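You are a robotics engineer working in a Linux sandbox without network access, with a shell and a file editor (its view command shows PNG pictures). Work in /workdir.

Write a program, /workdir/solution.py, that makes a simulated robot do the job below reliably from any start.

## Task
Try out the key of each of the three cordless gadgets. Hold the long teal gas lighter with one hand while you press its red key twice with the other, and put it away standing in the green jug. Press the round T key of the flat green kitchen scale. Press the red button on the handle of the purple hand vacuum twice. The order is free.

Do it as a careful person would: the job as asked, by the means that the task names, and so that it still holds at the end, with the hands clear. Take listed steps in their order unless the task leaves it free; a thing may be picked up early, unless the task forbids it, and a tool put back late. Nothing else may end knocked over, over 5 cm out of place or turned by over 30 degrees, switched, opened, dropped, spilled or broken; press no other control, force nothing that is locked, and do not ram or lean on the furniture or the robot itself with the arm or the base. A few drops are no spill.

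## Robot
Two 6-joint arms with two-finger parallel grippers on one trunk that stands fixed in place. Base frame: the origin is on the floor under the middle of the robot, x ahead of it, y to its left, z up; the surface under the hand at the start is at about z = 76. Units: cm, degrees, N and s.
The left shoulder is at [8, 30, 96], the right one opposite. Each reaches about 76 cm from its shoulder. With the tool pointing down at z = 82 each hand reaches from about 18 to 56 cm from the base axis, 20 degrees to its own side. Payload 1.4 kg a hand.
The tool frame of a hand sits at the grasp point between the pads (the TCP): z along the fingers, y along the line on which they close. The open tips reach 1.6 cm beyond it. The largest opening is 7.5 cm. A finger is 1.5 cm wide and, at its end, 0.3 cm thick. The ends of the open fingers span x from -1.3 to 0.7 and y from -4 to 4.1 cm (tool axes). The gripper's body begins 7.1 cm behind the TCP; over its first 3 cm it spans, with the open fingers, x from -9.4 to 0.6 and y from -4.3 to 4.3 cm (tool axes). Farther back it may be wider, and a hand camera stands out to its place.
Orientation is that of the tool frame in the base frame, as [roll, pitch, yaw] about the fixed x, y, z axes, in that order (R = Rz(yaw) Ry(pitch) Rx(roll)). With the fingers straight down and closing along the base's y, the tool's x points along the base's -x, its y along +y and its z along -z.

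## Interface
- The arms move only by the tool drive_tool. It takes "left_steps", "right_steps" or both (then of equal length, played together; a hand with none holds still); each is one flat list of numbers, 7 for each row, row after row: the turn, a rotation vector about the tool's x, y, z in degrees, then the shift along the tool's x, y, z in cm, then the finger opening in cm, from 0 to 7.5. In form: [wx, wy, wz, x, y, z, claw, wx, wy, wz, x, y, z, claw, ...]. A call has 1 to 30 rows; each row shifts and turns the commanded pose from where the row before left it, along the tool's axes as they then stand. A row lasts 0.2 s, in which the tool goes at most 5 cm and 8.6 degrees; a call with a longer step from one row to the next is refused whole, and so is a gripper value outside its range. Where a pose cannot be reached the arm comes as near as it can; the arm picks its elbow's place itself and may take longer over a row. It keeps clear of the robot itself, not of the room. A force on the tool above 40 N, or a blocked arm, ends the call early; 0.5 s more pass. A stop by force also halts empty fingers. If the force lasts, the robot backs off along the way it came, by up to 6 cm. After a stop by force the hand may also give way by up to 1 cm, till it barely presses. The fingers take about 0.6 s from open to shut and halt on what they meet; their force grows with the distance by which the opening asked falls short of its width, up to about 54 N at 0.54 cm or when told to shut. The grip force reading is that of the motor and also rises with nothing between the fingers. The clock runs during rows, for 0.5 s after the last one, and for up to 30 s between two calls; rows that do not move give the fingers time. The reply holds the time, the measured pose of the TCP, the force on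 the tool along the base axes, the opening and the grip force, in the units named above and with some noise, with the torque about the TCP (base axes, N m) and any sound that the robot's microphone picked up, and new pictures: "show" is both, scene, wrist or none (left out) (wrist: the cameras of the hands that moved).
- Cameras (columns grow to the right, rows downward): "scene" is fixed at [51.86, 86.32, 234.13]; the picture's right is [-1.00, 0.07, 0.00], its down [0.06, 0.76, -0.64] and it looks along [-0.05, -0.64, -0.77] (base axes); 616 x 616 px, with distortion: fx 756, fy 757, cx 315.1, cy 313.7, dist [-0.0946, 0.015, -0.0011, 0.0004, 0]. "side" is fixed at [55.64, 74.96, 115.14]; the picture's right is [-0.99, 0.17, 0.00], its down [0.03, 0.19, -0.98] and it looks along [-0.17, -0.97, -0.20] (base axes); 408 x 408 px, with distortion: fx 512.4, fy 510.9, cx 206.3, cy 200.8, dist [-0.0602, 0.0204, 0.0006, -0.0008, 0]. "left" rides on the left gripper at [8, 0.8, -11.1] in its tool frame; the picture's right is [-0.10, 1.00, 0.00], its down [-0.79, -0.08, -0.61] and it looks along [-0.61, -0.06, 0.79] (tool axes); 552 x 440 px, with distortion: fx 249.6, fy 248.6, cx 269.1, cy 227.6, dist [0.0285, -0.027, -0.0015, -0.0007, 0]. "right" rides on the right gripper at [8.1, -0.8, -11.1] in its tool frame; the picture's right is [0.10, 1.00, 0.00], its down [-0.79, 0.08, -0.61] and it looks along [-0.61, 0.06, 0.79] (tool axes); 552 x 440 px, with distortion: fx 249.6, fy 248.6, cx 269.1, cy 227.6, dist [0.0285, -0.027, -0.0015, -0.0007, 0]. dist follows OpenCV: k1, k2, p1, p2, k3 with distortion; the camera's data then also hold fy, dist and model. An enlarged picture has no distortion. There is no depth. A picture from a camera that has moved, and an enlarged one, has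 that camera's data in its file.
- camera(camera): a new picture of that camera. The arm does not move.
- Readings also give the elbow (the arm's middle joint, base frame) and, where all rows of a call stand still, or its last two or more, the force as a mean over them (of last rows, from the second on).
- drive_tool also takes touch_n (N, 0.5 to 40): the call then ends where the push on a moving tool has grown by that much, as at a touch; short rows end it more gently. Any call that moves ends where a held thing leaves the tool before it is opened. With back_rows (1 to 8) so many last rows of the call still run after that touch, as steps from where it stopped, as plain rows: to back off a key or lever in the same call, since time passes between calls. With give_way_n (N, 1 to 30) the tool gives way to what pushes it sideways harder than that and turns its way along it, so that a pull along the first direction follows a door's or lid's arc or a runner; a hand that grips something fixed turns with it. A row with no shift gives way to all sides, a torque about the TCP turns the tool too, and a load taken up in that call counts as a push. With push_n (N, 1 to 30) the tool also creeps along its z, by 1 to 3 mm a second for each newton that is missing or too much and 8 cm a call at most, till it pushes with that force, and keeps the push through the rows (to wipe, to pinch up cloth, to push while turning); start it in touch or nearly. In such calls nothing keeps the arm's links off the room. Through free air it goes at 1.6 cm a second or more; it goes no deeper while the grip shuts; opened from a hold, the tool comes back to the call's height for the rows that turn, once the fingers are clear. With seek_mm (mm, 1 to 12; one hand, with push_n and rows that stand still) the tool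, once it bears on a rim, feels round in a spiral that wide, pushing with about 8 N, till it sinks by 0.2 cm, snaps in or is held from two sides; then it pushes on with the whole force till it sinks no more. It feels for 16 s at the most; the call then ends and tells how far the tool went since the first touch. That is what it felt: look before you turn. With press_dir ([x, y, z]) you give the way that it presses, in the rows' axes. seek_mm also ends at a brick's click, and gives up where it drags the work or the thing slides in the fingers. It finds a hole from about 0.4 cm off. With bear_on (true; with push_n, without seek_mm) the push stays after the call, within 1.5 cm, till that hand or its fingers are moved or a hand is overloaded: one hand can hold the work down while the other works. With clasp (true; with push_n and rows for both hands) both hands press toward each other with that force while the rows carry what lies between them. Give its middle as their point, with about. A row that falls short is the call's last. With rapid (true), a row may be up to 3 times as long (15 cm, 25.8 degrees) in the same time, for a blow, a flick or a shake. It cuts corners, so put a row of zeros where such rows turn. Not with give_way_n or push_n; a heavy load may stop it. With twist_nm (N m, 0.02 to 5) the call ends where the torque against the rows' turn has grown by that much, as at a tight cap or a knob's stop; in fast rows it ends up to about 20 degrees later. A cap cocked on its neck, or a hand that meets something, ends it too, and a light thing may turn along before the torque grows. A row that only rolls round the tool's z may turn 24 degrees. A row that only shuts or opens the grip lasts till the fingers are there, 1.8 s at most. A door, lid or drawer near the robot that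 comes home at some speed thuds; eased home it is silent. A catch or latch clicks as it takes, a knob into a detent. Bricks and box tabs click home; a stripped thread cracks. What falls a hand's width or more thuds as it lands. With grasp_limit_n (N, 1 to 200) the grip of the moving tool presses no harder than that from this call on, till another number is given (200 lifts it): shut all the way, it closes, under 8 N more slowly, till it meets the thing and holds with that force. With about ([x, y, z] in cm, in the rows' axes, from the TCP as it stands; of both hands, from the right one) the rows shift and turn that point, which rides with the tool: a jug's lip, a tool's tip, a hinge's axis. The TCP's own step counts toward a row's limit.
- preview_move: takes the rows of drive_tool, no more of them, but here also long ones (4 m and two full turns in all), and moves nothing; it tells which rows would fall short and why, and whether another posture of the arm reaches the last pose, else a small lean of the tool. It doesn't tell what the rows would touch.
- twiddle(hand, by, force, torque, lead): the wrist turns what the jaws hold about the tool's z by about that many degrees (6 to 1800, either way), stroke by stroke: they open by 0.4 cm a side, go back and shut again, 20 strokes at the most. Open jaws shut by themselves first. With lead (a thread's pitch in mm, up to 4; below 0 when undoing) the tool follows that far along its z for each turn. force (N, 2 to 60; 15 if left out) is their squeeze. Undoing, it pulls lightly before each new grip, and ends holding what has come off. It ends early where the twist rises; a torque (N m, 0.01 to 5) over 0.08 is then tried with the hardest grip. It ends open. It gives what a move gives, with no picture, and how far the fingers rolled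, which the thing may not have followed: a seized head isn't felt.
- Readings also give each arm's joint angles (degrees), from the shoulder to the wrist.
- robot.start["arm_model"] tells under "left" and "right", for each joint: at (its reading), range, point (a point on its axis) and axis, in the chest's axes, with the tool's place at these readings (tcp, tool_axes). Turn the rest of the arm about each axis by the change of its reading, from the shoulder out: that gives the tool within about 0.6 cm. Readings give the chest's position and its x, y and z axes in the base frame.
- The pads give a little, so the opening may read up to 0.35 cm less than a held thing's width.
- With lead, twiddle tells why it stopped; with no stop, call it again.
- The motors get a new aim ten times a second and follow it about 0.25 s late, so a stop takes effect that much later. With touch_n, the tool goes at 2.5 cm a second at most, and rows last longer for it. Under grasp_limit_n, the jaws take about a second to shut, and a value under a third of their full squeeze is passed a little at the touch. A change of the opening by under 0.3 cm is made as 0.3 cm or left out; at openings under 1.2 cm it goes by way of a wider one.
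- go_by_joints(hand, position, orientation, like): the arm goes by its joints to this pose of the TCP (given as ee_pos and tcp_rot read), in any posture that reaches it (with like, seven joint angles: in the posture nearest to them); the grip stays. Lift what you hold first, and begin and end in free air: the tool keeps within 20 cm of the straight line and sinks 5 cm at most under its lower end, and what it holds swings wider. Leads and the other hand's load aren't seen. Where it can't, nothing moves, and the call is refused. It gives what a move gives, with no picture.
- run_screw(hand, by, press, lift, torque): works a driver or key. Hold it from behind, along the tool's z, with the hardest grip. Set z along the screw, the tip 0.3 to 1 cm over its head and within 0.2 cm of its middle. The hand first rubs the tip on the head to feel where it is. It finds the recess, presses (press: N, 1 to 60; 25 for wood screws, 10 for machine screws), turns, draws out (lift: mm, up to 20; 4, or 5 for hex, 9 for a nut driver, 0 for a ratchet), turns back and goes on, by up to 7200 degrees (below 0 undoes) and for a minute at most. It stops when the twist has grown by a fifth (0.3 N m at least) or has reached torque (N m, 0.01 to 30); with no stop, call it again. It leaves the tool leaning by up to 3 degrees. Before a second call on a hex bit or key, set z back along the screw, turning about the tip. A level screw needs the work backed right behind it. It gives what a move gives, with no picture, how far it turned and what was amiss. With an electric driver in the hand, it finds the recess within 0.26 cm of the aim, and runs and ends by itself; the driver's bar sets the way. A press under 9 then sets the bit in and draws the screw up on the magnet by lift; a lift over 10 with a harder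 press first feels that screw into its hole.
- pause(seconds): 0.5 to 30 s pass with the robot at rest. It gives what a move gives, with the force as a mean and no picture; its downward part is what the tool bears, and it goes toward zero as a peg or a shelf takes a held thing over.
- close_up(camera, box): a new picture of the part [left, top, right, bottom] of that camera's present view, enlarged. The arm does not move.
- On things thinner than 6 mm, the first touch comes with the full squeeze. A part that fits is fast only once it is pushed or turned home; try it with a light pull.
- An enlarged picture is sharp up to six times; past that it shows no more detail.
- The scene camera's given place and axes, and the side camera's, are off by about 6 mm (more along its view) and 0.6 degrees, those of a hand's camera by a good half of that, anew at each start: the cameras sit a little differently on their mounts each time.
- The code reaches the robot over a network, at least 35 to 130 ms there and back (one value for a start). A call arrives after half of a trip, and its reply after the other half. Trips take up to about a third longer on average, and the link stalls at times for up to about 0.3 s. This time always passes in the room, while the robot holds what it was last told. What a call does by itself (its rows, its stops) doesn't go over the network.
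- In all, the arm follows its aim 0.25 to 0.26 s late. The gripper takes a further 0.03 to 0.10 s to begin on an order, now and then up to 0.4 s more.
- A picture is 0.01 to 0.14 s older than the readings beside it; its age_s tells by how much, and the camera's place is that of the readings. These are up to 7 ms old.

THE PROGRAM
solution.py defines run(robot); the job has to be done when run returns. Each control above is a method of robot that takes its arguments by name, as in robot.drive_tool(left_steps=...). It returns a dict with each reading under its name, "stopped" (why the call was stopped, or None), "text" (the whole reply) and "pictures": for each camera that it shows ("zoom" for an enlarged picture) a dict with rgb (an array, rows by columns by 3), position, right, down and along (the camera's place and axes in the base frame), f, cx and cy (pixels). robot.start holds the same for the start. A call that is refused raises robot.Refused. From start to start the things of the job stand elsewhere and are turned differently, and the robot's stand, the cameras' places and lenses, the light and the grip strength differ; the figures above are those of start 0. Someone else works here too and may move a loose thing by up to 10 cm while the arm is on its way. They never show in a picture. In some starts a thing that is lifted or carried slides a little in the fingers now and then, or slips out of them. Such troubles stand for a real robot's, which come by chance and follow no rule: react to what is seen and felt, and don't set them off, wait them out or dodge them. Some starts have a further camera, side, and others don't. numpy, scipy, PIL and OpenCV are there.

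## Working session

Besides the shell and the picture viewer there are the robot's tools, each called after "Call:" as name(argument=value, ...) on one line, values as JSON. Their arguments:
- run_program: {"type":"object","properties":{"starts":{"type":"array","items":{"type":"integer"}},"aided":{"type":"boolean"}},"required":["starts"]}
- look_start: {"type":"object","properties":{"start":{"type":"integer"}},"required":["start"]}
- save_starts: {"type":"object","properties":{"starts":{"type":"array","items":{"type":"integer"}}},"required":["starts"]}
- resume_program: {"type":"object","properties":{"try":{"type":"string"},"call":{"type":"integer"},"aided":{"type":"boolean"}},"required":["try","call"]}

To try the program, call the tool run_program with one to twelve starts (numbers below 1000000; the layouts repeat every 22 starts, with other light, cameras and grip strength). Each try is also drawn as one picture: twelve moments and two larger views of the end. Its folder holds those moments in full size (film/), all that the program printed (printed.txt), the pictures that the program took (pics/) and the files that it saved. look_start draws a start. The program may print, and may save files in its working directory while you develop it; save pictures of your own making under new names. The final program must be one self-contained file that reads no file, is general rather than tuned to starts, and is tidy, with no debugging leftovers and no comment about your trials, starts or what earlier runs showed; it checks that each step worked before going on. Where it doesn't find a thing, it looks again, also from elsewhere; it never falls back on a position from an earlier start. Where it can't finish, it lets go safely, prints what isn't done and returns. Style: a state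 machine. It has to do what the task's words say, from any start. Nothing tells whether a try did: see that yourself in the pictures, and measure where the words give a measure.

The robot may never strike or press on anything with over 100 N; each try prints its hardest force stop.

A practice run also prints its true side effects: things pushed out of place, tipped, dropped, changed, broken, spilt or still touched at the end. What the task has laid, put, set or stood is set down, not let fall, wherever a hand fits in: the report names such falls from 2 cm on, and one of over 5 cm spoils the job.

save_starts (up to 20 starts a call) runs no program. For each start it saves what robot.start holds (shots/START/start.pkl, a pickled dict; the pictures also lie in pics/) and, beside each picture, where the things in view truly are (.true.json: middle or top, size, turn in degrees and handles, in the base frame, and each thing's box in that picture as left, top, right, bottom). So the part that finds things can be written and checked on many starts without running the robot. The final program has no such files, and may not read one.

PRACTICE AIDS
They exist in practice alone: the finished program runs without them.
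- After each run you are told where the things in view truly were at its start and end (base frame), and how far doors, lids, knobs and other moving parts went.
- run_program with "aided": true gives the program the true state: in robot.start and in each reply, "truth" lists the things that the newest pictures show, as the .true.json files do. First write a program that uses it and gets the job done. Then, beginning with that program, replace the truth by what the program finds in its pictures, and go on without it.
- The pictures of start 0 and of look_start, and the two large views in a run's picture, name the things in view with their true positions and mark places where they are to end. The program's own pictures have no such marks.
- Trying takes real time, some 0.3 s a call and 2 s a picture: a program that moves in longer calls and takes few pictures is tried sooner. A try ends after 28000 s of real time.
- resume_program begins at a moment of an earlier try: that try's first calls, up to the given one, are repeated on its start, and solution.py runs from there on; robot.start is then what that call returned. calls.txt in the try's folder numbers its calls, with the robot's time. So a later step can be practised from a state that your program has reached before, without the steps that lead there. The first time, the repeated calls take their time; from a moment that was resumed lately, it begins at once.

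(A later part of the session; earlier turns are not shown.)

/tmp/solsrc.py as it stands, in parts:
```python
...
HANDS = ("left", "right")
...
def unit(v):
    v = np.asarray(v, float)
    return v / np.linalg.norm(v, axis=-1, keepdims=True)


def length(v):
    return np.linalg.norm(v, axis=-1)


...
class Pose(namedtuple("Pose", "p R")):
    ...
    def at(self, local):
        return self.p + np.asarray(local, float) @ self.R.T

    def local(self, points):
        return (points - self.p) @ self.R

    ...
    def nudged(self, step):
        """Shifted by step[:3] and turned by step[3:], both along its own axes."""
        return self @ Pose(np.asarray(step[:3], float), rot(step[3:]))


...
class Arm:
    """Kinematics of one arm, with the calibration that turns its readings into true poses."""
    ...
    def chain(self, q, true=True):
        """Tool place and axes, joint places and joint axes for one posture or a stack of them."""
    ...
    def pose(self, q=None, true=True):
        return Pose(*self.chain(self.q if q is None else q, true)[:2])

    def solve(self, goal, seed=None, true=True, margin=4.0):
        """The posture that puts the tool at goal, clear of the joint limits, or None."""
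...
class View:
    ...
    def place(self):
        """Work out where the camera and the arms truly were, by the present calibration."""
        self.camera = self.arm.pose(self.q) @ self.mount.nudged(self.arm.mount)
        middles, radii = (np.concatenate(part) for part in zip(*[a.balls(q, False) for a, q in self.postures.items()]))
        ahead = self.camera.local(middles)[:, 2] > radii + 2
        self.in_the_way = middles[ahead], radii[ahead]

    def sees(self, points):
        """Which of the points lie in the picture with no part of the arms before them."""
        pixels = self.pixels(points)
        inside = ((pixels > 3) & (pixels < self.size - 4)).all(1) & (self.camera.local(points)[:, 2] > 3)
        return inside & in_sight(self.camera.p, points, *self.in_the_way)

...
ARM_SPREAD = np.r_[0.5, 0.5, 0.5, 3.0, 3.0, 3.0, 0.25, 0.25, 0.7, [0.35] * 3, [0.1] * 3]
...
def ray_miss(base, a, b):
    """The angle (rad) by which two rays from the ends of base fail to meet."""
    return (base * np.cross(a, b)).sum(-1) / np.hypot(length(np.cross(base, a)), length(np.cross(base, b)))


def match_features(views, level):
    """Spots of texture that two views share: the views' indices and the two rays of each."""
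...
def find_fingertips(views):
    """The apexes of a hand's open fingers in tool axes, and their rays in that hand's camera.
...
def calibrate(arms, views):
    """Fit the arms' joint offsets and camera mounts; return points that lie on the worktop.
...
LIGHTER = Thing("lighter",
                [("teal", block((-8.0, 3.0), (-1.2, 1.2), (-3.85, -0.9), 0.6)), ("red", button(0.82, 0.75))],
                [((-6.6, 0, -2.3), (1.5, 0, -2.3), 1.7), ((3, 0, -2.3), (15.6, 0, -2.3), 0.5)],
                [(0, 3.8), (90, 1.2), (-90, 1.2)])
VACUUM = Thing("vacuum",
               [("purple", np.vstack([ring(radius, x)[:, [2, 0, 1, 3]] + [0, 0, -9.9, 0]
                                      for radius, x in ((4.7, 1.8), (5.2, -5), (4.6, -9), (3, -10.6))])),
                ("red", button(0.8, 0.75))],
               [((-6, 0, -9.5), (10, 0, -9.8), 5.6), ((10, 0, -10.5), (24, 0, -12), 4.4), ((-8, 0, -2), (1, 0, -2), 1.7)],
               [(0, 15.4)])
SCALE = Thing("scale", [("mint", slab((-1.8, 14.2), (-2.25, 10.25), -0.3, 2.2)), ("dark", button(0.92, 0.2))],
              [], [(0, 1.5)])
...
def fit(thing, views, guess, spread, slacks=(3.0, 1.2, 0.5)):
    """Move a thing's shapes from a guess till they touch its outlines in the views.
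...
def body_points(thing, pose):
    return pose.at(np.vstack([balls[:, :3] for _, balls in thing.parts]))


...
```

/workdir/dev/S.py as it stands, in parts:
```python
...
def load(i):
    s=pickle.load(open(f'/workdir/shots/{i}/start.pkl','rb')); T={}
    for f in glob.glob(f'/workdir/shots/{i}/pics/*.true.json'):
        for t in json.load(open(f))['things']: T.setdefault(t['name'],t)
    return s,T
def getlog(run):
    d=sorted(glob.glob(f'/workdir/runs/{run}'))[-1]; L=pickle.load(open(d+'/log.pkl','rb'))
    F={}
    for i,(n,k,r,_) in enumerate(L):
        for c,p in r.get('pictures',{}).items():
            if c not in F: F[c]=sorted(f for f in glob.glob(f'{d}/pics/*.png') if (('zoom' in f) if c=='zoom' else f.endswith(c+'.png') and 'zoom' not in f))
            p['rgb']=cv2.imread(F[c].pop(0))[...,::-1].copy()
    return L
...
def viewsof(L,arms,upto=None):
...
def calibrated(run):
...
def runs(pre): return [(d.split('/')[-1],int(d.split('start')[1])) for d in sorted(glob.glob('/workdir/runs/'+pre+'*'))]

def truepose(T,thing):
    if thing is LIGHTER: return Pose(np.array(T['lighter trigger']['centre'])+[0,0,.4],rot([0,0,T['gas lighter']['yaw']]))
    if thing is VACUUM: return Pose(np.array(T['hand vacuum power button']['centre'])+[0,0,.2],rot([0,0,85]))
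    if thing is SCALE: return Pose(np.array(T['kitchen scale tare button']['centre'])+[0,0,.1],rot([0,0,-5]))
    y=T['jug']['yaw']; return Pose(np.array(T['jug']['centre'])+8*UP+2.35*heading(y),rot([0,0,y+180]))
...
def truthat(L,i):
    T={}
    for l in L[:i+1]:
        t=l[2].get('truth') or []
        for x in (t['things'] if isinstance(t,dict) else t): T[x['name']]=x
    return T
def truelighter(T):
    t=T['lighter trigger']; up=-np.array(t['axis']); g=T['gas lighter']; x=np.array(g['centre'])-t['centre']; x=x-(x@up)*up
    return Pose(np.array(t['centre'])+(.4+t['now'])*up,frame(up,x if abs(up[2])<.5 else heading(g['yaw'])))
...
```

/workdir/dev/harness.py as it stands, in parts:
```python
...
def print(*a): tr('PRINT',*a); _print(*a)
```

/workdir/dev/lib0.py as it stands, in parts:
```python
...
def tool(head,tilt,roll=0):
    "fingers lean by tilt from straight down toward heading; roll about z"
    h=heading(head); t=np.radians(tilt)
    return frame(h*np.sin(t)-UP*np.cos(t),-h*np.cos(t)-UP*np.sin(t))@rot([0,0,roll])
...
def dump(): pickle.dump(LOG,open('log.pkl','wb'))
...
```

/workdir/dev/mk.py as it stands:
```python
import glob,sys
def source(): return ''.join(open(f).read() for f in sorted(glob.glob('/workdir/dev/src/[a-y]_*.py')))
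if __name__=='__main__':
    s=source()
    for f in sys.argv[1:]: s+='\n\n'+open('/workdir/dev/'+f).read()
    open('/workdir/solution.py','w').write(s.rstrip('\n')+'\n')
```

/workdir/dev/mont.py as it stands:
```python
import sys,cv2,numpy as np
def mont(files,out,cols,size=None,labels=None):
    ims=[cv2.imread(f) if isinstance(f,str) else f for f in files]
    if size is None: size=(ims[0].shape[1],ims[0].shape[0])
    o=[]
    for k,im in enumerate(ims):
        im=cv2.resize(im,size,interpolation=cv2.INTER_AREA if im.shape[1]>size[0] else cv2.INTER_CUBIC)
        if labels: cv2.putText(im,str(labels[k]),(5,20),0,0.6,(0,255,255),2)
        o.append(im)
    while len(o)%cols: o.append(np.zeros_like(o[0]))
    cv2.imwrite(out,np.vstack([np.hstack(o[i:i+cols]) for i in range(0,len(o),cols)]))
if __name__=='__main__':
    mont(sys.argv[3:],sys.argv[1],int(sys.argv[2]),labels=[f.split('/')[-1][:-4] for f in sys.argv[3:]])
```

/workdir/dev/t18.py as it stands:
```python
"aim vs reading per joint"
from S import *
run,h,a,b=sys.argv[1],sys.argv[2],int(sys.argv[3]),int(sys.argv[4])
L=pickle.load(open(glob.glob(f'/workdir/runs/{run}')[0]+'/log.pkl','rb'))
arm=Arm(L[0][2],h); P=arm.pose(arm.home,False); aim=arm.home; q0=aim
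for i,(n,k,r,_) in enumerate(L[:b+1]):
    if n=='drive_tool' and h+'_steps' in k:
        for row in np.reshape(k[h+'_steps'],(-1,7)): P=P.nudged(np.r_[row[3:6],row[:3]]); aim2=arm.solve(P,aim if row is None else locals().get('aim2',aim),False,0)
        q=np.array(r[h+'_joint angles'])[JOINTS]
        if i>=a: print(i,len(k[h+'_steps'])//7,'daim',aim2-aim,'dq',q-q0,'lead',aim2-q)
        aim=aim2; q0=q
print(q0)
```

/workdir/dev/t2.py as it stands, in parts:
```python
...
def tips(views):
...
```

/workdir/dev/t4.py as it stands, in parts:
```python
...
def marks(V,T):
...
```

Call:
run_program(starts=[0,1,9,20], aided=true)

```text
start 0: the program ran to its end; ended at 224 s after 162 calls; force stops 1, the hardest at 40 N; side effects: none; picture: runs/012_start0/film.png
truly, at the start (base frame, cm): gas lighter middle [51.7, -24.2, 77.5], turned 107.0 degrees; lighter trigger middle [52.9, -28.0, 79.4], slid to -0.0 (shut 0.0, open 0.4); jug middle [62.3, -54.8, 84.0], turned 72.0 degrees; kitchen scale tare button middle [47.5, 1.9, 77.4], slid to -0.0 (shut 0.0, open 0.2); hand vacuum power button middle [66.3, -25.6, 91.2], slid to -0.0 (shut 0.0, open 0.2); capsule lid middle [59.0, 38.3, 100.1], turned to -0.0 degrees (shut 0.0, open 100.0); coffee machine middle [65.7, 37.7, 87.6], turned -95.0 degrees; hand vacuum middle [67.0, -17.6, 83.6], turned -95.0 degrees; coffee key middle [68.1, 33.9, 96.5], slid to -0.0 (shut 0.0, open 0.4); kitchen scale middle [54.0, 5.3, 76.6], turned -95.0 degrees; water tank middle [75.7, 36.7, 86.7], turned -95.0 degrees; coffee machine cord middle [76.4, 27.6, 77.4]; toaster cancel button middle [63.1, 61.1, 79.8], slid to -0.0 (shut 0.0, open 0.2); coffee machine plug middle [81.0, 22.7, 86.0], turned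 -98.0 degrees; toaster browning dial middle [69.0, 60.1, 79.8], turned to 100.0 degrees (shut 0.0, open 250.0); sixth sideboard door middle [46.5, -17.4, 46.5], turned to 0.0 degrees (shut 0.0, open 95.0)
truly, at the end (base frame, cm): gas lighter middle [51.7, -24.2, 77.5], turned 107.0 degrees; lighter trigger middle [52.9, -28.0, 79.4], slid to -0.0 (shut 0.0, open 0.4); jug middle [62.3, -54.8, 84.0], turned 72.0 degrees; kitchen scale tare button middle [47.5, 1.9, 77.4], slid to -0.0 (shut 0.0, open 0.2); hand vacuum power button middle [66.3, -25.6, 91.2], slid to -0.0 (shut 0.0, open 0.2); hand vacuum middle [67.0, -17.6, 83.6], turned -95.0 degrees; capsule lid middle [59.0, 38.3, 100.1], turned to -0.0 degrees (shut 0.0, open 100.0); kitchen scale middle [54.0, 5.3, 76.6], turned -95.0 degrees; coffee key middle [68.1, 33.9, 96.5], slid to -0.0 (shut 0.0, open 0.4); coffee machine middle [65.7, 37.7, 87.6], turned -95.0 degrees; coffee machine plug middle [81.0, 22.7, 86.0], turned -98.0 degrees; water tank middle [75.7, 36.7, 86.7], turned -95.0 degrees
truly, parts that move: lighter trigger slides from 0 (shut) to 4 (open) mm: -0 at the start, -0 to -0 on the way, -0 at the end; kitchen scale tare button slides from 0 (shut) to 2 (open) mm: -0 at the start, -0 to -0 on the way, -0 at the end; hand vacuum power button slides from 0 (shut) to 2 (open) mm: -0 at the start, -0 to -0 on the way, -0 at the end; capsule lid turns from 0 (shut) to 100 (open) degrees: -0 at the start, -0 to -0 on the way, -0 at the end; coffee key slides from 0 (shut) to 4 (open) mm: -0 at the start, -0 to -0 on the way, -0 at the end; toaster cancel button slides from 0 (shut) to 2 (open) mm: -0 at the start, -0 to -0 on the way, -0 at the end; toaster browning dial turns from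 0 (shut) to 250 (open) degrees: 100 at the start, 100 to 100 on the way, 100 at the end; sixth sideboard door turns from 0 (shut) to 95 (open) degrees: 0 at the start, 0 to 0 on the way, 0 at the end
         ~~~~~~~~~~^^^^^
  File "solution.py", line 615, in travel
    self.drive({arm: goal + FRICTION * np.clip(goal - arm.q, -1, 1)}, pace)
    ~~~~~~~~~~^^^^^^^^^^^^^^^^^^^^^^^^^^^^^^^^^^^^^^^^^^^^^^^^^^^^^^^^^^^^^
  File "solution.py", line 1195, in g
    r=f(s,*a,**k)
  File "solution.py", line 573, in drive
    raise Setback("a move ended early: %s" % (reply["stopped"] or "out of reach"))
<run_path>.Setback: a move ended early: stopped in row 4 (right hand): the force on the tool passed its limit at 40 N (the readings are from after the stop); the commanded pose is now the measured one

start 1: the program ran to its end; ended at 230 s after 167 calls; force stops 0; side effects: none; picture: runs/012_start1/film.png
truly, at the start (base frame, cm): gas lighter middle [45.7, -30.5, 77.5], turned 74.0 degrees; lighter trigger middle [44.6, -34.4, 79.4], slid to -0.0 (shut 0.0, open 0.4); jug middle [52.7, -59.2, 84.0], turned 87.0 degrees; kitchen scale tare button middle [42.5, -2.9, 77.4], slid to -0.0 (shut 0.0, open 0.2); hand vacuum power button middle [61.3, -30.4, 91.2], slid to -0.0 (shut 0.0, open 0.2); hand vacuum middle [62.0, -22.4, 83.6], turned -95.0 degrees; capsule lid middle [54.0, 33.3, 100.1], turned to -0.0 degrees (shut 0.0, open 100.0); coffee machine middle [60.7, 32.7, 87.6], turned -95.0 degrees; coffee key middle [63.1, 28.9, 96.5], slid to -0.0 (shut 0.0, open 0.4); kitchen scale middle [49.0, 0.5, 76.6], turned -95.0 degrees; cup middle [47.9, -52.1, 58.5], turned -95.0 degrees; water tank middle [70.7, 31.7, 86.7], turned -95.0 degrees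; sixth sideboard door middle [41.5, -22.4, 46.5], turned to 0.0 degrees (shut 0.0, open 95.0); coffee machine cord middle [71.4, 22.6, 77.4]
truly, at the end (base frame, cm): gas lighter middle [45.7, -30.5, 77.5], turned 74.0 degrees; lighter trigger middle [44.6, -34.4, 79.4], slid to -0.0 (shut 0.0, open 0.4); jug middle [52.7, -59.2, 84.0], turned 87.0 degrees; kitchen scale tare button middle [42.5, -2.9, 77.4], slid to -0.0 (shut 0.0, open 0.2); hand vacuum power button middle [61.3, -30.4, 91.2], slid to -0.0 (shut 0.0, open 0.2); capsule lid middle [54.0, 33.3, 100.1], turned to -0.0 degrees (shut 0.0, open 100.0); hand vacuum middle [62.0, -22.4, 83.6], turned -95.0 degrees; coffee machine middle [60.7, 32.7, 87.6], turned -95.0 degrees; coffee key middle [63.1, 28.9, 96.5], slid to -0.0 (shut 0.0, open 0.4); kitchen scale middle [49.0, 0.5, 76.6], turned -95.0 degrees
truly, parts that move: lighter trigger slides from 0 (shut) to 4 (open) mm: -0 at the start, -0 to -0 on the way, -0 at the end; kitchen scale tare button slides from 0 (shut) to 2 (open) mm: -0 at the start, -0 to -0 on the way, -0 at the end; hand vacuum power button slides from 0 (shut) to 2 (open) mm: -0 at the start, -0 to -0 on the way, -0 at the end; capsule lid turns from 0 (shut) to 100 (open) degrees: -0 at the start, -0 to -0 on the way, -0 at the end; coffee key slides from 0 (shut) to 4 (open) mm: -0 at the start, -0 to -0 on the way, -0 at the end; sixth sideboard door turns from 0 (shut) to 95 (open) degrees: 0 at the start, 0 to 0 on the way, 0 at the end

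start 9: the program ran to its end; ended at 217 s after 167 calls; force stops 0; side effects: none; picture: runs/012_start9/film.png
truly, at the start (base frame, cm): gas lighter middle [50.6, -23.5, 77.5], turned -103.0 degrees; lighter trigger middle [51.5, -19.6, 79.4], slid to -0.0 (shut 0.0, open 0.4); jug middle [55.9, -52.0, 84.0], turned -31.0 degrees; kitchen scale tare button middle [47.5, 3.8, 77.4], slid to -0.0 (shut 0.0, open 0.2); hand vacuum power button middle [66.3, -23.7, 91.2], slid to -0.0 (shut 0.0, open 0.2); capsule lid middle [59.0, 38.3, 100.1], turned to -0.0 degrees (shut 0.0, open 100.0); coffee machine middle [65.7, 37.7, 87.6], turned -95.0 degrees; kitchen scale middle [54.0, 7.2, 76.6], turned -95.0 degrees; coffee key middle [68.1, 33.9, 96.5], slid to -0.0 (shut 0.0, open 0.4); hand vacuum middle [67.0, -15.7, 83.6], turned -95.0 degrees; water tank middle [75.7, 36.7, 86.7], turned -95.0 degrees; coffee machine cord middle [76.4, 27.6, 77.4]; toaster cancel button middle [63.1, 61.1, 79.8], slid to -0.0 (shut 0.0, open 0.2); coffee machine plug middle [81.0, 22.7, 86.0], turned -98.0 degrees; toaster browning dial middle [69.0, 60.1, 79.8], turned to 100.0 degrees (shut 0.0, open 250.0); sixth sideboard door middle [46.5, -17.4, 46.5], turned to 0.0 degrees (shut 0.0, open 95.0)
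truly, at the end (base frame, cm): gas lighter middle [50.6, -23.5, 77.5], turned -103.0 degrees; lighter trigger middle [51.5, -19.6, 79.4], slid to -0.0 (shut 0.0, open 0.4); jug middle [55.9, -52.0, 84.0], turned -31.0 degrees; kitchen scale tare button middle [47.5, 3.8, 77.4], slid to -0.0 (shut 0.0, open 0.2); hand vacuum power button middle [66.3, -23.7, 91.2], slid to -0.0 (shut 0.0, open 0.2); capsule lid middle [59.0, 38.3, 100.1], turned to -0.0 degrees (shut 0.0, open 100.0); coffee key middle [68.1, 33.9, 96.5], slid to -0.0 (shut 0.0, open 0.4); coffee machine middle [65.7, 37.7, 87.6], turned -95.0 degrees; hand vacuum middle [67.0, -15.7, 83.6], turned -95.0 degrees; kitchen scale middle [54.0, 7.2, 76.6], turned -95.0 degrees; water tank middle [75.7, 36.7, 86.7], turned -95.0 degrees
truly, parts that move: lighter trigger slides from 0 (shut) to 4 (open) mm: -0 at the start, -0 to -0 on the way, -0 at the end; kitchen scale tare button slides from 0 (shut) to 2 (open) mm: -0 at the start, -0 to -0 on the way, -0 at the end; hand vacuum power button slides from 0 (shut) to 2 (open) mm: -0 at the start, -0 to -0 on the way, -0 at the end; capsule lid turns from 0 (shut) to 100 (open) degrees: -0 at the start, -0 to -0 on the way, -0 at the end; coffee key slides from 0 (shut) to 4 (open) mm: -0 at the start, -0 to -0 on the way, -0 at the end; toaster cancel button slides from 0 (shut) to 2 (open) mm: -0 at the start, -0 to -0 on the way, -0 at the end; toaster browning dial turns from 0 (shut) to 250 (open) degrees: 100 at the start, 100 to 100 on the way, 100 at the end; sixth sideboard door turns from 0 (shut) to 95 (open) degrees: 0 at the start, 0 to 0 on the way, 0 at the end

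start 20: the program ran to its end; ended at 224 s after 167 calls; force stops 0; side effects: none; picture: runs/012_start20/film.png
truly, at the start (base frame, cm): gas lighter middle [55.4, -18.6, 77.5], turned 58.0 degrees; lighter trigger middle [53.3, -22.0, 79.4], slid to -0.0 (shut 0.0, open 0.4); jug middle [67.3, -50.1, 84.0], turned 93.0 degrees; kitchen scale tare button middle [52.5, 2.9, 77.4], slid to -0.0 (shut 0.0, open 0.2); hand vacuum power button middle [71.3, -24.6, 91.2], slid to -0.0 (shut 0.0, open 0.2); capsule lid middle [64.0, 38.3, 100.1], turned to -0.0 degrees (shut 0.0, open 100.0); coffee machine middle [70.7, 37.7, 87.6], turned -95.0 degrees; kitchen scale middle [59.0, 6.3, 76.6], turned -95.0 degrees; hand vacuum middle [72.0, -16.6, 83.6], turned -95.0 degrees; coffee key middle [73.1, 33.9, 96.5], slid to -0.0 (shut 0.0, open 0.4); cup middle [57.9, -47.1, 58.5], turned -95.0 degrees; water tank middle [80.7, 36.7, 86.7], turned -95.0 degrees; toaster cancel button middle [68.1, 61.1, 79.8], slid to -0.0 (shut 0.0, open 0.2); coffee machine cord middle [81.4, 27.6, 77.4]
truly, at the end (base frame, cm): gas lighter middle [55.4, -18.6, 77.5], turned 58.0 degrees; lighter trigger middle [53.3, -22.0, 79.4], slid to -0.0 (shut 0.0, open 0.4); jug middle [67.3, -50.1, 84.0], turned 93.0 degrees; kitchen scale tare button middle [52.5, 2.9, 77.4], slid to -0.0 (shut 0.0, open 0.2); hand vacuum power button middle [71.3, -24.6, 91.2], slid to -0.0 (shut 0.0, open 0.2); capsule lid middle [64.0, 38.3, 100.1], turned to -0.0 degrees (shut 0.0, open 100.0); coffee key middle [73.1, 33.9, 96.5], slid to -0.0 (shut 0.0, open 0.4); coffee machine middle [70.7, 37.7, 87.6], turned -95.0 degrees; kitchen scale middle [59.0, 6.3, 76.6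], turned -95.0 degrees; hand vacuum middle [72.0, -16.6, 83.6], turned -95.0 degrees
truly, parts that move: lighter trigger slides from 0 (shut) to 4 (open) mm: -0 at the start, -0 to -0 on the way, -0 at the end; kitchen scale tare button slides from 0 (shut) to 2 (open) mm: -0 at the start, -0 to -0 on the way, -0 at the end; hand vacuum power button slides from 0 (shut) to 2 (open) mm: -0 at the start, -0 to -0 on the way, -0 at the end; capsule lid turns from 0 (shut) to 100 (open) degrees: -0 at the start, -0 to -0 on the way, -0 at the end; coffee key slides from 0 (shut) to 4 (open) mm: -0 at the start, -0 to -0 on the way, -0 at the end; toaster cancel button slides from 0 (shut) to 2 (open) mm: -0 at the start, -0 to -0 on the way, -0 at the end
```

```bash
cd /workdir/dev; python3 - <<'E'
import pickle,numpy as np
np.set_printoptions(precision=1,suppress=True,linewidth=200)
L=pickle.load(open('/workdir/runs/012_start0/log.pkl','rb'))
for l in L[-4:]:
    r=l[2]; print(l[0],r.get('right_joint angles'),r.get('right_ee_pos'),r.get('right_contact_force'),r.get('right_wrist_torque'))
print(np.reshape(L[-1][1]['right_steps'],(-1,7)))
# radial force reading against elbow angle
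D=[]
import glob
for f in glob.glob('/workdir/runs/01[12]*/log.pkl'):
    for l in pickle.load(open(f,'rb')):
        for h in('left','right'):
            if h+'_steps' in l[1]: D.append((l[2][h+'_joint angles'][3],np.linalg.norm(l[2][h+'_contact_force'])))
D=np.array(D)
for a in range(15,60,5):
    m=(D[:,0]>=a)&(D[:,0]<a+5)
    if m.any(): print(a,m.sum(),D[m,1].max().round(1),D[m,1].mean().round(1))
E
python3 t18.py 012_start0 right 155 162
```

```text
drive_tool [20.2, 58.2, 0.0, 22.7, 71.6, 116.5, 94.7] [62.76, -12.89, 98.33] [-8.3, -2.3, -1.7] [0.09, -0.06, -0.04]
pause [20.2, 58.4, 0.0, 23.3, 69.9, 116.5, 94.7] [63.27, -12.7, 98.15] [-8.8, -3.3, -2.8] [0.14, -0.31, 0.01]
camera None None None None
drive_tool [19.8, 59.8, 0.0, 26.8, 69.6, 115.7, 91.6] [62.44, -13.1, 94.5] [10.4, 4.2, 2.7] [0.03, 0.09, -0.03]
[[ 0.   0.3 -0.5  0.  -0.  -0.   7.5]
 [ 0.1  0.8 -1.6  0.  -0.1 -0.1  7.5]
 [ 0.   1.3 -2.7  0.  -0.2 -0.1  7.5]
 [-0.1  1.8 -3.6  0.  -0.3 -0.2  7.5]
 [-0.3  2.2 -4.5  0.1 -0.3 -0.3  7.5]
 [-0.6  2.5 -5.3  0.1 -0.4 -0.4  7.5]
 [-1.   2.8 -6.   0.1 -0.4 -0.4  7.5]
 [-1.5  2.8 -6.6  0.1 -0.4 -0.5  7.5]
 [-2.   2.7 -7.   0.1 -0.4 -0.6  7.5]
 [-2.5  2.5 -7.2  0.1 -0.4 -0.6  7.5]
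 [-2.9  2.1 -7.3  0.1 -0.3 -0.6  7.5]
 [-3.1  1.6 -7.3  0.1 -0.3 -0.6  7.5]
 [-3.2  1.1 -7.   0.  -0.2 -0.6  7.5]
 [-3.2  0.6 -6.7  0.  -0.2 -0.6  7.5]
 [-2.9  0.1 -6.1 -0.  -0.1 -0.6  7.5]
 [-2.6 -0.2 -5.5 -0.1 -0.1 -0.5  7.5]
 [-2.2 -0.4 -4.7 -0.1 -0.1 -0.4  7.5]
 [-1.7 -0.5 -3.7 -0.1 -0.  -0.3  7.5]
 [-1.2 -0.4 -2.7 -0.1 -0.  -0.2  7.5]
 [-0.7 -0.3 -1.7 -0.1 -0.  -0.1  7.5]
 [-0.2 -0.1 -0.6 -0.  -0.  -0.   7.5]
 [ 0.   0.   0.   0.   0.   0.   7.5]]
15 1 7.5 7.5
20 2 8.8 6.1
25 9 13.1 8.1
30 11 10.4 7.1
35 7 11.1 5.3
40 17 10.7 5.8
45 24 10.3 4.5
50 10 11.1 5.7
55 17 12.2 5.5
156 11 daim [50.81  4.62 -9.11 -4.77 46.04  6.65] dq [50.7  3.2 -7.9 -5.4 45.6  7.1] lead [ 0.02  0.68 -0.61 -0.13  0.07  0.  ]
159 9 daim [ -9.1   42.45 -47.42  14.12  15.16  -7.97] dq [ -8.8  40.3 -44.7  11.2  14.8  -7.8] lead [-0.28  2.83 -3.34  2.78  0.43 -0.16]
162 22 daim [ -11.7   -11.23    7.9    -0.22  -52.78 -108.39] dq [-0.4  1.6  4.1 -2.  -0.8 -3.1] lead [ -11.59  -10.      0.47    4.57  -51.55 -105.45]
[ 19.8  59.8  26.8  69.6 115.7  91.6]
```

View /workdir/runs/012_start0/film.png

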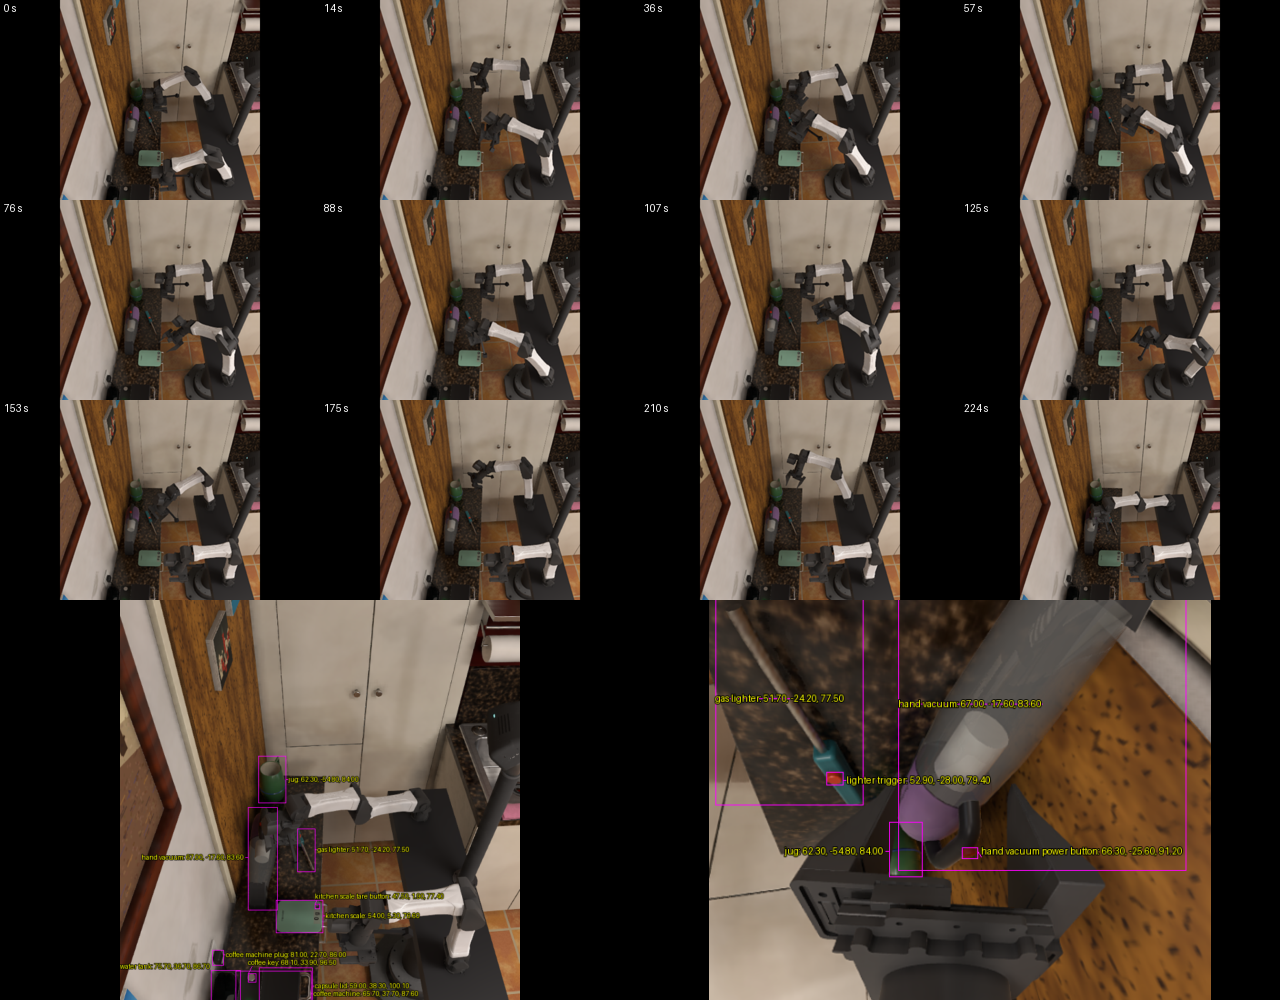

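```bash
cd /workdir/dev; cat > sag.py <<'E'
"bundle adjustment of many postures with gravity terms"
from S import *
import os
def terms(q):
    a=np.radians(np.cumsum(q[...,1:4],-1)); q5=np.radians(q[...,4]); q6=np.radians(q[...,5])
    u,f,h,w=np.sin(a[...,0]),np.sin(a[...,1]),np.sin(a[...,2])*np.sin(q5),np.cos(a[...,2])*np.cos(q5)
    return dict(u=u,f=f,h=h,w=w,fc=np.cos(a[...,1]),r4=np.cos(a[...,2])*np.cos(q6),r5=np.cos(a[...,2])*np.sin(q6),t6=np.sin(a[...,2])*np.sin(q6),sw=np.tanh(w*15),sh=np.tanh(h*15),
       q1=np.radians(q[...,0]),q2=a[...,0]-.5,q3=np.radians(q[...,2]-80),q4=np.radians(q[...,3]-40),q5=q5-np.pi/2,q6=q6)
def data(run):
    f=f'/tmp/sag_{run}.pkl'
    L,arms,V,z=calibrated(run); vs=[v for v in V.values() if v.f<400]
    if not os.path.exists(f):
        m=match_features(vs,z); k=np.random.RandomState(0).permutation(len(m[0]))[:9000]; pickle.dump([x[k] for x in m],open(f,'wb'))
    T=truthat(L,len(L)); marks=[]
    for k,v in enumerate(vs):
        for th in(VACUUM,LIGHTER,SCALE):
            P=truepose(T,th); key=th._replace(parts=th.parts[1:])
            if not v.sees(body_points(key,P)).all() or length(P.p-v.camera.p)>45: continue
            p,ag=fit(key,[v],P,np.array([2,2,2,.01,.01,.01]),(2.,.8,.4))
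            if ag[0,0]>=22 and length(p.p-P.p)<3: marks.append((k,P.p,unit(v.camera.local(p.p))))
    for v in vs: v.rgb=v.rgb[:1].copy() if v not in vs[:12] else v.rgb
    return arms,vs,pickle.load(open(f,'rb')),[np.array(x) for x in zip(*marks)],{a:find_fingertips([v for v in vs[:12] if v.arm is a]) for a in arms}
def ba(D,spec,base={},verbose=False):
    arms,vs,(I,K,A,B),(mk_,MP,MR),tips=D; own={a:[k for k,v in enumerate(vs) if v.arm is a] for a in arms}
    Q={a:np.array([vs[k].q for k in own[a]]) for a in arms}; Tm={a:terms(Q[a]) for a in arms}; n=len(ARM_SPREAD); ns=len(spec)
    def cams(x):
        P,Rr=np.zeros((len(vs),3)),np.zeros((len(vs),3,3)); t=[]
        for i,a in enumerate(arms):
            v=x[i*(n+ns):(i+1)*(n+ns)]; s=v[n:]*3; v=v[:n]*ARM_SPREAD*np.r_[[3]*3,[1]*9,[30]*3]
            a.offset,a.mount,a.shift=v[:6],v[6:12],v[12:]; q=Q[a].copy()
            for (j,nm),c in list(zip(spec,s))+list(base.items()): q[:,j-1]+=c*Tm[a][nm]
            p,R=a.chain(q)[:2]; m=[vs[k].mount.nudged(a.mount) for k in own[a]]
            P[own[a]]=p+np.einsum('nij,nj->ni',R,np.array([c.p for c in m])); Rr[own[a]]=R@np.array([c.R for c in m])
            t.append(250*(unit(m[0].local(tips[a][0]))-tips[a][1]).ravel())
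        return P,Rr,np.ravel(t)
    def err(x):
        P,R,t=cams(x); a,b=np.einsum('nij,nj->ni',R[I],A),np.einsum('nij,nj->ni',R[K],B)
        return np.r_[250*ray_miss(P[K]-P[I],a,b),t,250*(unit(np.einsum('nji,nj->ni',R[mk_],MP-P[mk_]))-MR)[:,:2].ravel()]
    x=np.zeros(2*(n+ns)); N=len(I)
    for i,a in enumerate(arms): x[i*(n+ns):i*(n+ns)+6]=a.offset/ARM_SPREAD[:6]/[3,3,3,1,1,1]
    for tol in(20,10,5,3,2,1,1,.7,.7,.5,.5):
        e=err(x); J=np.array([err(x+s)-e for s in 1e-4*np.eye(len(x))]).T/1e-4; w=1/(tol**2+e**2); w[:N]*=.1
        x-=np.linalg.solve((J.T*w)@J+np.eye(len(x)),(J.T*w)@e+x)
    e=err(x); X=x.reshape(2,-1)
    print('  miss %.3f marks %.2f (%d)'%(np.median(abs(e[:N])),np.median(abs(e[N+12:])),len(mk_)))
    for a,v in zip(arms,X): print('    ',a.hand[0],'off',a.offset,'sh',a.shift,*(['mnt',a.mount] if verbose else []),' '.join('%d%s %.2f'%(j,nm,c) for (j,nm),c in zip(spec,v[n:]*3)))
if __name__=='__main__':
    for run,_ in runs('012'):
        D=data(run); print(run,len(D[1]),len(D[2][0]))
        ba(D,[])
        ba(D,[(2,'u'),(2,'f'),(2,'h'),(3,'f'),(3,'h'),(4,'h'),(5,'w')])
E
time python3 sag.py
```

```text
012_start0 54 9000
  miss 0.245 marks 0.30 (60)
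     l off [ 0.61  1.17 -0.47 -0.61  1.39  1.61] sh [-0.15  0.15  0.76] 
     r off [-0.16  1.34 -0.59  5.43  0.25  2.52] sh [ 1.92 -0.1   0.18] 
  miss 0.219 marks 0.28 (60)
     l off [ 0.7   0.26  0.12 -0.83  1.42  1.61] sh [0.01 0.11 0.49] 2u 0.41 2f -0.38 2h 0.30 3f 0.35 3h -0.31 4h 0.34 5w -0.22
     r off [-0.13 -0.06  0.27  5.53  0.35  2.65] sh [ 1.87 -0.05  0.03] 2u 0.25 2f 1.05 2h 0.20 3f -1.14 3h -0.06 4h 0.55 5w -0.04
012_start1 56 9000
  miss 0.214 marks 0.30 (59)
     l off [ 0.52  1.68 -0.09 -2.64  0.93  2.67] sh [-0.5   0.37  1.22] 
     r off [ 0.06  1.27 -0.64  0.89 -0.05  3.38] sh [ 0.24 -0.26  0.27] 
  miss 0.194 marks 0.26 (59)
     l off [ 0.5   0.79  0.62 -3.15  0.95  2.64] sh [-0.46  0.27  0.96] 2u 0.34 2f -0.14 2h 0.66 3f 0.20 3h -1.01 4h 1.05 5w -0.01
     r off [ 0.09  1.04 -1.06  1.08 -0.06  3.54] sh [ 0.26 -0.28  0.53] 2u 0.22 2f 0.21 2h -0.89 3f 0.17 3h 1.52 4h -0.48 5w -0.45
012_start20 56 9000
  miss 0.234 marks 0.32 (56)
     l off [ 0.34  1.01  0.3  -1.1  -0.1  -0.77] sh [0.09 0.42 0.93] 
     r off [ 0.02  0.72  0.32 -0.97  0.51 -0.58] sh [-0.18  0.18  0.66] 
  miss 0.215 marks 0.28 (56)
     l off [ 0.27  0.57 -0.15 -1.   -0.11 -0.86] sh [0.1  0.33 0.84] 2u 0.20 2f -0.03 2h -0.07 3f 0.54 3h 0.54 4h -0.21 5w -0.12
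     r off [ 0.01  0.65  0.33 -1.22  0.53 -0.38] sh [-0.15  0.24  0.9 ] 2u 0.25 2f -0.35 2h 0.06 3f 0.44 3h 0.01 4h 0.43 5w -0.45
012_start9 56 9000
  miss 0.218 marks 0.35 (67)
     l off [ 0.89  1.12 -0.    0.26  2.16 -4.6 ] sh [ 0.47 -0.27  0.82] 
     r off [-0.56  1.07 -0.1  -0.73 -1.58  0.19] sh [-0.26 -0.17  0.65] 
  miss 0.208 marks 0.33 (67)
     l off [ 0.89  0.66 -0.1  -0.04  2.18 -4.75] sh [ 0.5  -0.33  0.64] 2u 0.31 2f -0.41 2h 0.06 3f 0.71 3h -0.05 4h 0.41 5w -0.17
     r off [-0.57 -0.09  0.73 -0.89 -1.56  0.32] sh [-0.18 -0.15  0.67] 2u 0.39 2f 0.06 2h 0.44 3f -0.10 3h -0.29 4h 0.45 5w -0.38
real	2m51.224s
user	3m16.743s
sys	0m11.572s
```

```bash
cd /workdir/dev; cat > sag2.py <<'E'
from sag import *
for run,_ in runs('012'):
    D=data(run); print(run)
    pickle.dump(None,open('/tmp/x','wb'))
    ba(D,[(2,'u'),(3,'f'),(4,'h'),(5,'w')],verbose=True)
    ba(D,[],{(2,'u'):.35,(3,'f'):.4,(4,'h'):.4,(5,'w'):-.2})
    pickle.dump([(a.offset,a.mount,a.shift,a.tool.p-a.pose(a.home+.4*np.r_[0,.39,.86,0,0,0]).p) for a in D[0]],open(f'/tmp/ref_{run}.pkl','wb'))
    print('   home err',[a.pose(a.home+.4*np.r_[0,.39,.86,0,0,0]).p-a.tool.p for a in D[0]])
E
time python3 sag2.py
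```

```text
012_start0
  miss 0.220 marks 0.27 (60)
     l off [ 0.69  0.1   0.16 -0.75  1.41  1.6 ] sh [0.01 0.1  0.47] mnt [-0.08  0.2  -0.13 -0.14  0.08 -0.11] 2u 0.39 3f 0.08 4h 0.25 5w -0.20
     r off [-0.13  1.01 -0.37  5.47  0.35  2.66] sh [ 1.87 -0.06  0.03] mnt [-0.07  0.09 -0.96 -0.14 -0.14 -0.46] 2u 0.28 3f -0.47 4h 0.65 5w -0.05
  miss 0.241 marks 0.30 (60)
     l off [ 0.67  0.13 -0.13 -0.87  1.45  1.61] sh [-0.03  0.06  0.49] 
     r off [-0.15  0.72 -0.51  5.18  0.29  2.63] sh [ 2.   -0.06  0.13] 
   home err [array([ 0.18, -0.04,  0.19]), array([-0.17, -0.01,  0.22])]
012_start1
  miss 0.196 marks 0.28 (59)
     l off [ 0.5   0.94  0.28 -2.82  0.93  2.62] sh [-0.45  0.28  0.96] mnt [-0.05  0.29 -0.44 -0.03  0.34  0.03] 2u 0.35 3f 0.05 4h 0.44 5w -0.04
     r off [ 0.07  0.94 -0.65  0.57 -0.05  3.52] sh [ 0.25 -0.26  0.55] mnt [ 0.02  0.42 -0.22  0.03 -0.08 -0.17] 2u 0.18 3f 0.41 4h 0.59 5w -0.40
  miss 0.207 marks 0.27 (59)
     l off [ 0.59  0.86  0.21 -2.94  0.97  2.55] sh [-0.37  0.29  1.1 ] 
     r off [ 0.09  0.65 -0.45  0.63 -0.06  3.43] sh [ 0.35 -0.27  0.31] 
   home err [array([0.4 , 0.11, 0.3 ]), array([ 0.05,  0.06, -0.05])]
012_start20
  miss 0.216 marks 0.27 (56)
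     l off [ 0.26  0.54  0.16 -1.26 -0.1  -0.86] sh [0.08 0.31 0.84] mnt [-0.2  -0.05  0.08 -0.23  0.26 -0.11] 2u 0.20 3f 0.46 4h 0.39 5w -0.12
     r off [ 0.01  0.37  0.59 -1.21  0.53 -0.38] sh [-0.15  0.23  0.9 ] mnt [-0.22  0.22 -0.12 -0.09  0.21  0.08] 2u 0.23 3f 0.12 4h 0.49 5w -0.44
  miss 0.224 marks 0.29 (56)
     l off [ 0.31  0.05  0.47 -1.22 -0.09 -0.85] sh [0.18 0.3  0.64] 
     r off [ 0.07 -0.01  0.51 -1.18  0.51 -0.43] sh [-0.03  0.18  0.56] 
   home err [array([0.22, 0.15, 0.15]), array([-0.02,  0.04,  0.1 ])]
012_start9
  miss 0.209 marks 0.33 (67)
     l off [ 0.89  0.31  0.22 -0.03  2.18 -4.74] sh [ 0.49 -0.33  0.65] mnt [ 0.28  0.01 -0.49 -0.2  -0.13 -0.32] 2u 0.30 3f 0.34 4h 0.40 5w -0.16
     r off [-0.57  0.16  0.6  -0.91 -1.56  0.33] sh [-0.17 -0.15  0.71] mnt [ 0.32 -0.06  0.47  0.25  0.25 -0.36] 2u 0.40 3f -0.09 4h 0.52 5w -0.42
  miss 0.211 marks 0.33 (67)
     l off [ 0.9   0.18  0.26 -0.02  2.17 -4.73] sh [ 0.54 -0.34  0.63] 
     r off [-0.53  0.22  0.11 -0.91 -1.57  0.32] sh [-0.13 -0.17  0.57] 
   home err [array([0.2 , 0.13, 0.27]), array([-0.05, -0.  ,  0.14])]
real	0m14.339s
user	0m21.297s
sys	0m0.590s
```

```bash
cd /workdir/dev; cat > sag3.py <<'E'
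"survey-only calibration against the all-view reference"
from sag import *
import S
SP=[(2,'u'),(3,'f'),(4,'h'),(5,'w')]
def ref(run):
    f=f'/tmp/refposes_{run}.pkl'
    if not os.path.exists(f):
        D=data(run); import sag
        out={}
        def grab(x,cams): out['c']=cams(x)
        src=open('sag.py').read().replace("    e=err(x); X=","    GRAB(x,cams); e=err(x); X=")
        g={'GRAB':grab,'__name__':'x'}; exec(src,g); g['ba'](D,SP); pickle.dump(out['c'][:2],open(f,'wb'))
    return pickle.load(open(f,'rb'))
def score(run,arms,vs):
    P,R=ref(run); o=[]
    for v in vs: v.place()
    e=np.array([v.camera.at([0,-10,18])-(P[k]+R[k]@[0,-10,18]) for k,v in enumerate(vs)])
    for a in arms:
        m=[k for k,v in enumerate(vs) if v.arm is a]; far=[k for k in m if vs[k].q[2]<50]
        o.append('%s off %s mean %s far %s max %.2f'%(a.hand[0],a.offset[1:4],e[m].mean(0),e[far].mean(0),length(e[m]).max()))
    return o
if __name__=='__main__':
  for run,_ in runs('012'):
    ref(run); L=getlog(run); arms=[Arm(L[0][2],h) for h in HANDS]; vs=[v for v in viewsof(L,arms).values() if v.f<400]
    w=calibrate(arms,vs[:12]); print(run,np.median(w[:,2]).round(2),*score(run,arms,vs),sep='\n   ')
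E
python3 sag3.py | grep -v "miss\|sh \["
```

```text
012_start0
   76.09
   l off [ 0.22 -0.38 -0.56] mean [ 0.08 -0.09 -0.07] far [ 0.08 -0.03  0.01] max 0.45
   r off [-0.07 -0.16  5.46] mean [ 0.18  0.01 -0.11] far [0.29 0.04 0.13] max 0.51
012_start1
   76.08
   l off [ 0.53 -0.44 -2.46] mean [-0.12 -0.23  0.09] far [-0.18 -0.14  0.2 ] max 0.60
   r off [ 0.09 -0.07  0.53] mean [-0.02 -0.1   0.1 ] far [-0.05 -0.11  0.36] max 0.40
012_start20
   76.2
   l off [ 0.11  0.03 -0.61] mean [-0.09 -0.17  0.02] far [-0.13 -0.1   0.11] max 0.45
   r off [-0.01 -0.04 -0.59] mean [-0.02 -0.01 -0.08] far [-0.03  0.03  0.1 ] max 0.35
012_start9
   76.2
   l off [ 0.23 -0.25  0.5 ] mean [-0.01 -0.26 -0.05] far [ 0.08 -0.19  0.14] max 0.63
   r off [-0.16  0.   -0.58] mean [0.04 0.03 0.  ] far [0.02 0.15 0.27] max 0.60
```

```bash
cd /workdir/dev; python3 - <<'E'
s=open('sag.py').read()
s=s.replace("""    T=truthat(L,len(L)); marks=[]
    for k,v in enumerate(vs):
""","""    marks=[]; idx=[i for i,v in V.items() if v.f<400]
    for k,v in enumerate(vs):
        T=truthat(L,idx[k])
""").replace("P=truepose(T,th);","P=truelighter(T) if th is LIGHTER else truepose(T,th);")
s=s.replace("    for a,v in zip(arms,X):","    if verbose>1: print([(k,round(x,1)) for k,x in zip(mk_.tolist(),length(e[N+12:].reshape(-1,2)).tolist())])\n    for a,v in zip(arms,X):")
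open('sag.py','w').write(s)
E
cat > t22.py <<'E'
from sag import *
D=data(sys.argv[1]); ba(D,[],verbose=2); ba(D,[(2,'u'),(3,'f'),(4,'h'),(5,'w')],verbose=2)
E
python3 t22.py 011_start17
```

```text
  miss 0.237 marks 0.32 (38)
[(0, 0.2), (1, 0.5), (1, 1.0), (2, 0.1), (3, 0.3), (3, 0.3), (4, 0.1), (5, 0.2), (6, 0.4), (7, 0.7), (8, 0.3), (9, 0.7), (10, 1.0), (11, 0.9), (12, 3.2), (12, 1.6), (13, 6.2), (13, 1.0), (14, 0.7), (14, 0.1), (16, 0.6), (16, 0.3), (16, 1.0), (17, 2.6), (18, 1.2), (19, 0.2), (19, 0.7), (20, 0.1), (20, 1.0), (21, 0.2), (22, 1.6), (23, 0.3), (24, 0.4), (25, 1.1), (27, 1.7), (28, 0.7), (29, 3.3), (30, 0.4)]
     l off [0.66 1.67 0.04 0.25 1.04 1.51] sh [0.81 0.28 1.  ] mnt [-0.45  0.11 -0.65 -0.1  -0.34  0.01] 
     r off [-0.18  0.63  0.08  4.2   0.06  0.33] sh [ 1.61 -0.08  0.16] mnt [ 0.43 -0.36 -0.31 -0.71  0.29 -0.27] 
  miss 0.208 marks 0.27 (38)
[(0, 0.3), (1, 0.4), (1, 0.5), (2, 0.1), (3, 0.3), (3, 0.5), (4, 0.1), (5, 0.1), (6, 0.3), (7, 0.3), (8, 0.1), (9, 0.3), (10, 0.7), (11, 0.5), (12, 4.1), (12, 0.9), (13, 7.4), (13, 0.4), (14, 1.1), (14, 0.1), (16, 0.8), (16, 0.4), (16, 1.4), (17, 3.2), (18, 0.1), (19, 0.5), (19, 0.7), (20, 0.5), (20, 0.5), (21, 0.3), (22, 1.2), (23, 0.5), (24, 0.1), (25, 1.3), (27, 1.5), (28, 1.4), (29, 3.1), (30, 0.1)]
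     l off [ 0.59  0.13  0.91 -0.22  1.03  1.42] sh [0.89 0.1  0.35] mnt [-0.44  0.19 -0.61  0.   -0.33 -0.01] 2u 0.49 3f 0.19 4h 0.51 5w 0.15
     r off [-0.16  0.62  0.1   3.78 -0.    0.37] sh [ 1.63 -0.08  0.37] mnt [ 0.34 -0.33 -0.18 -0.57  0.39 -0.2 ] 2u 0.20 3f 0.26 4h 0.50 5w -0.22
```

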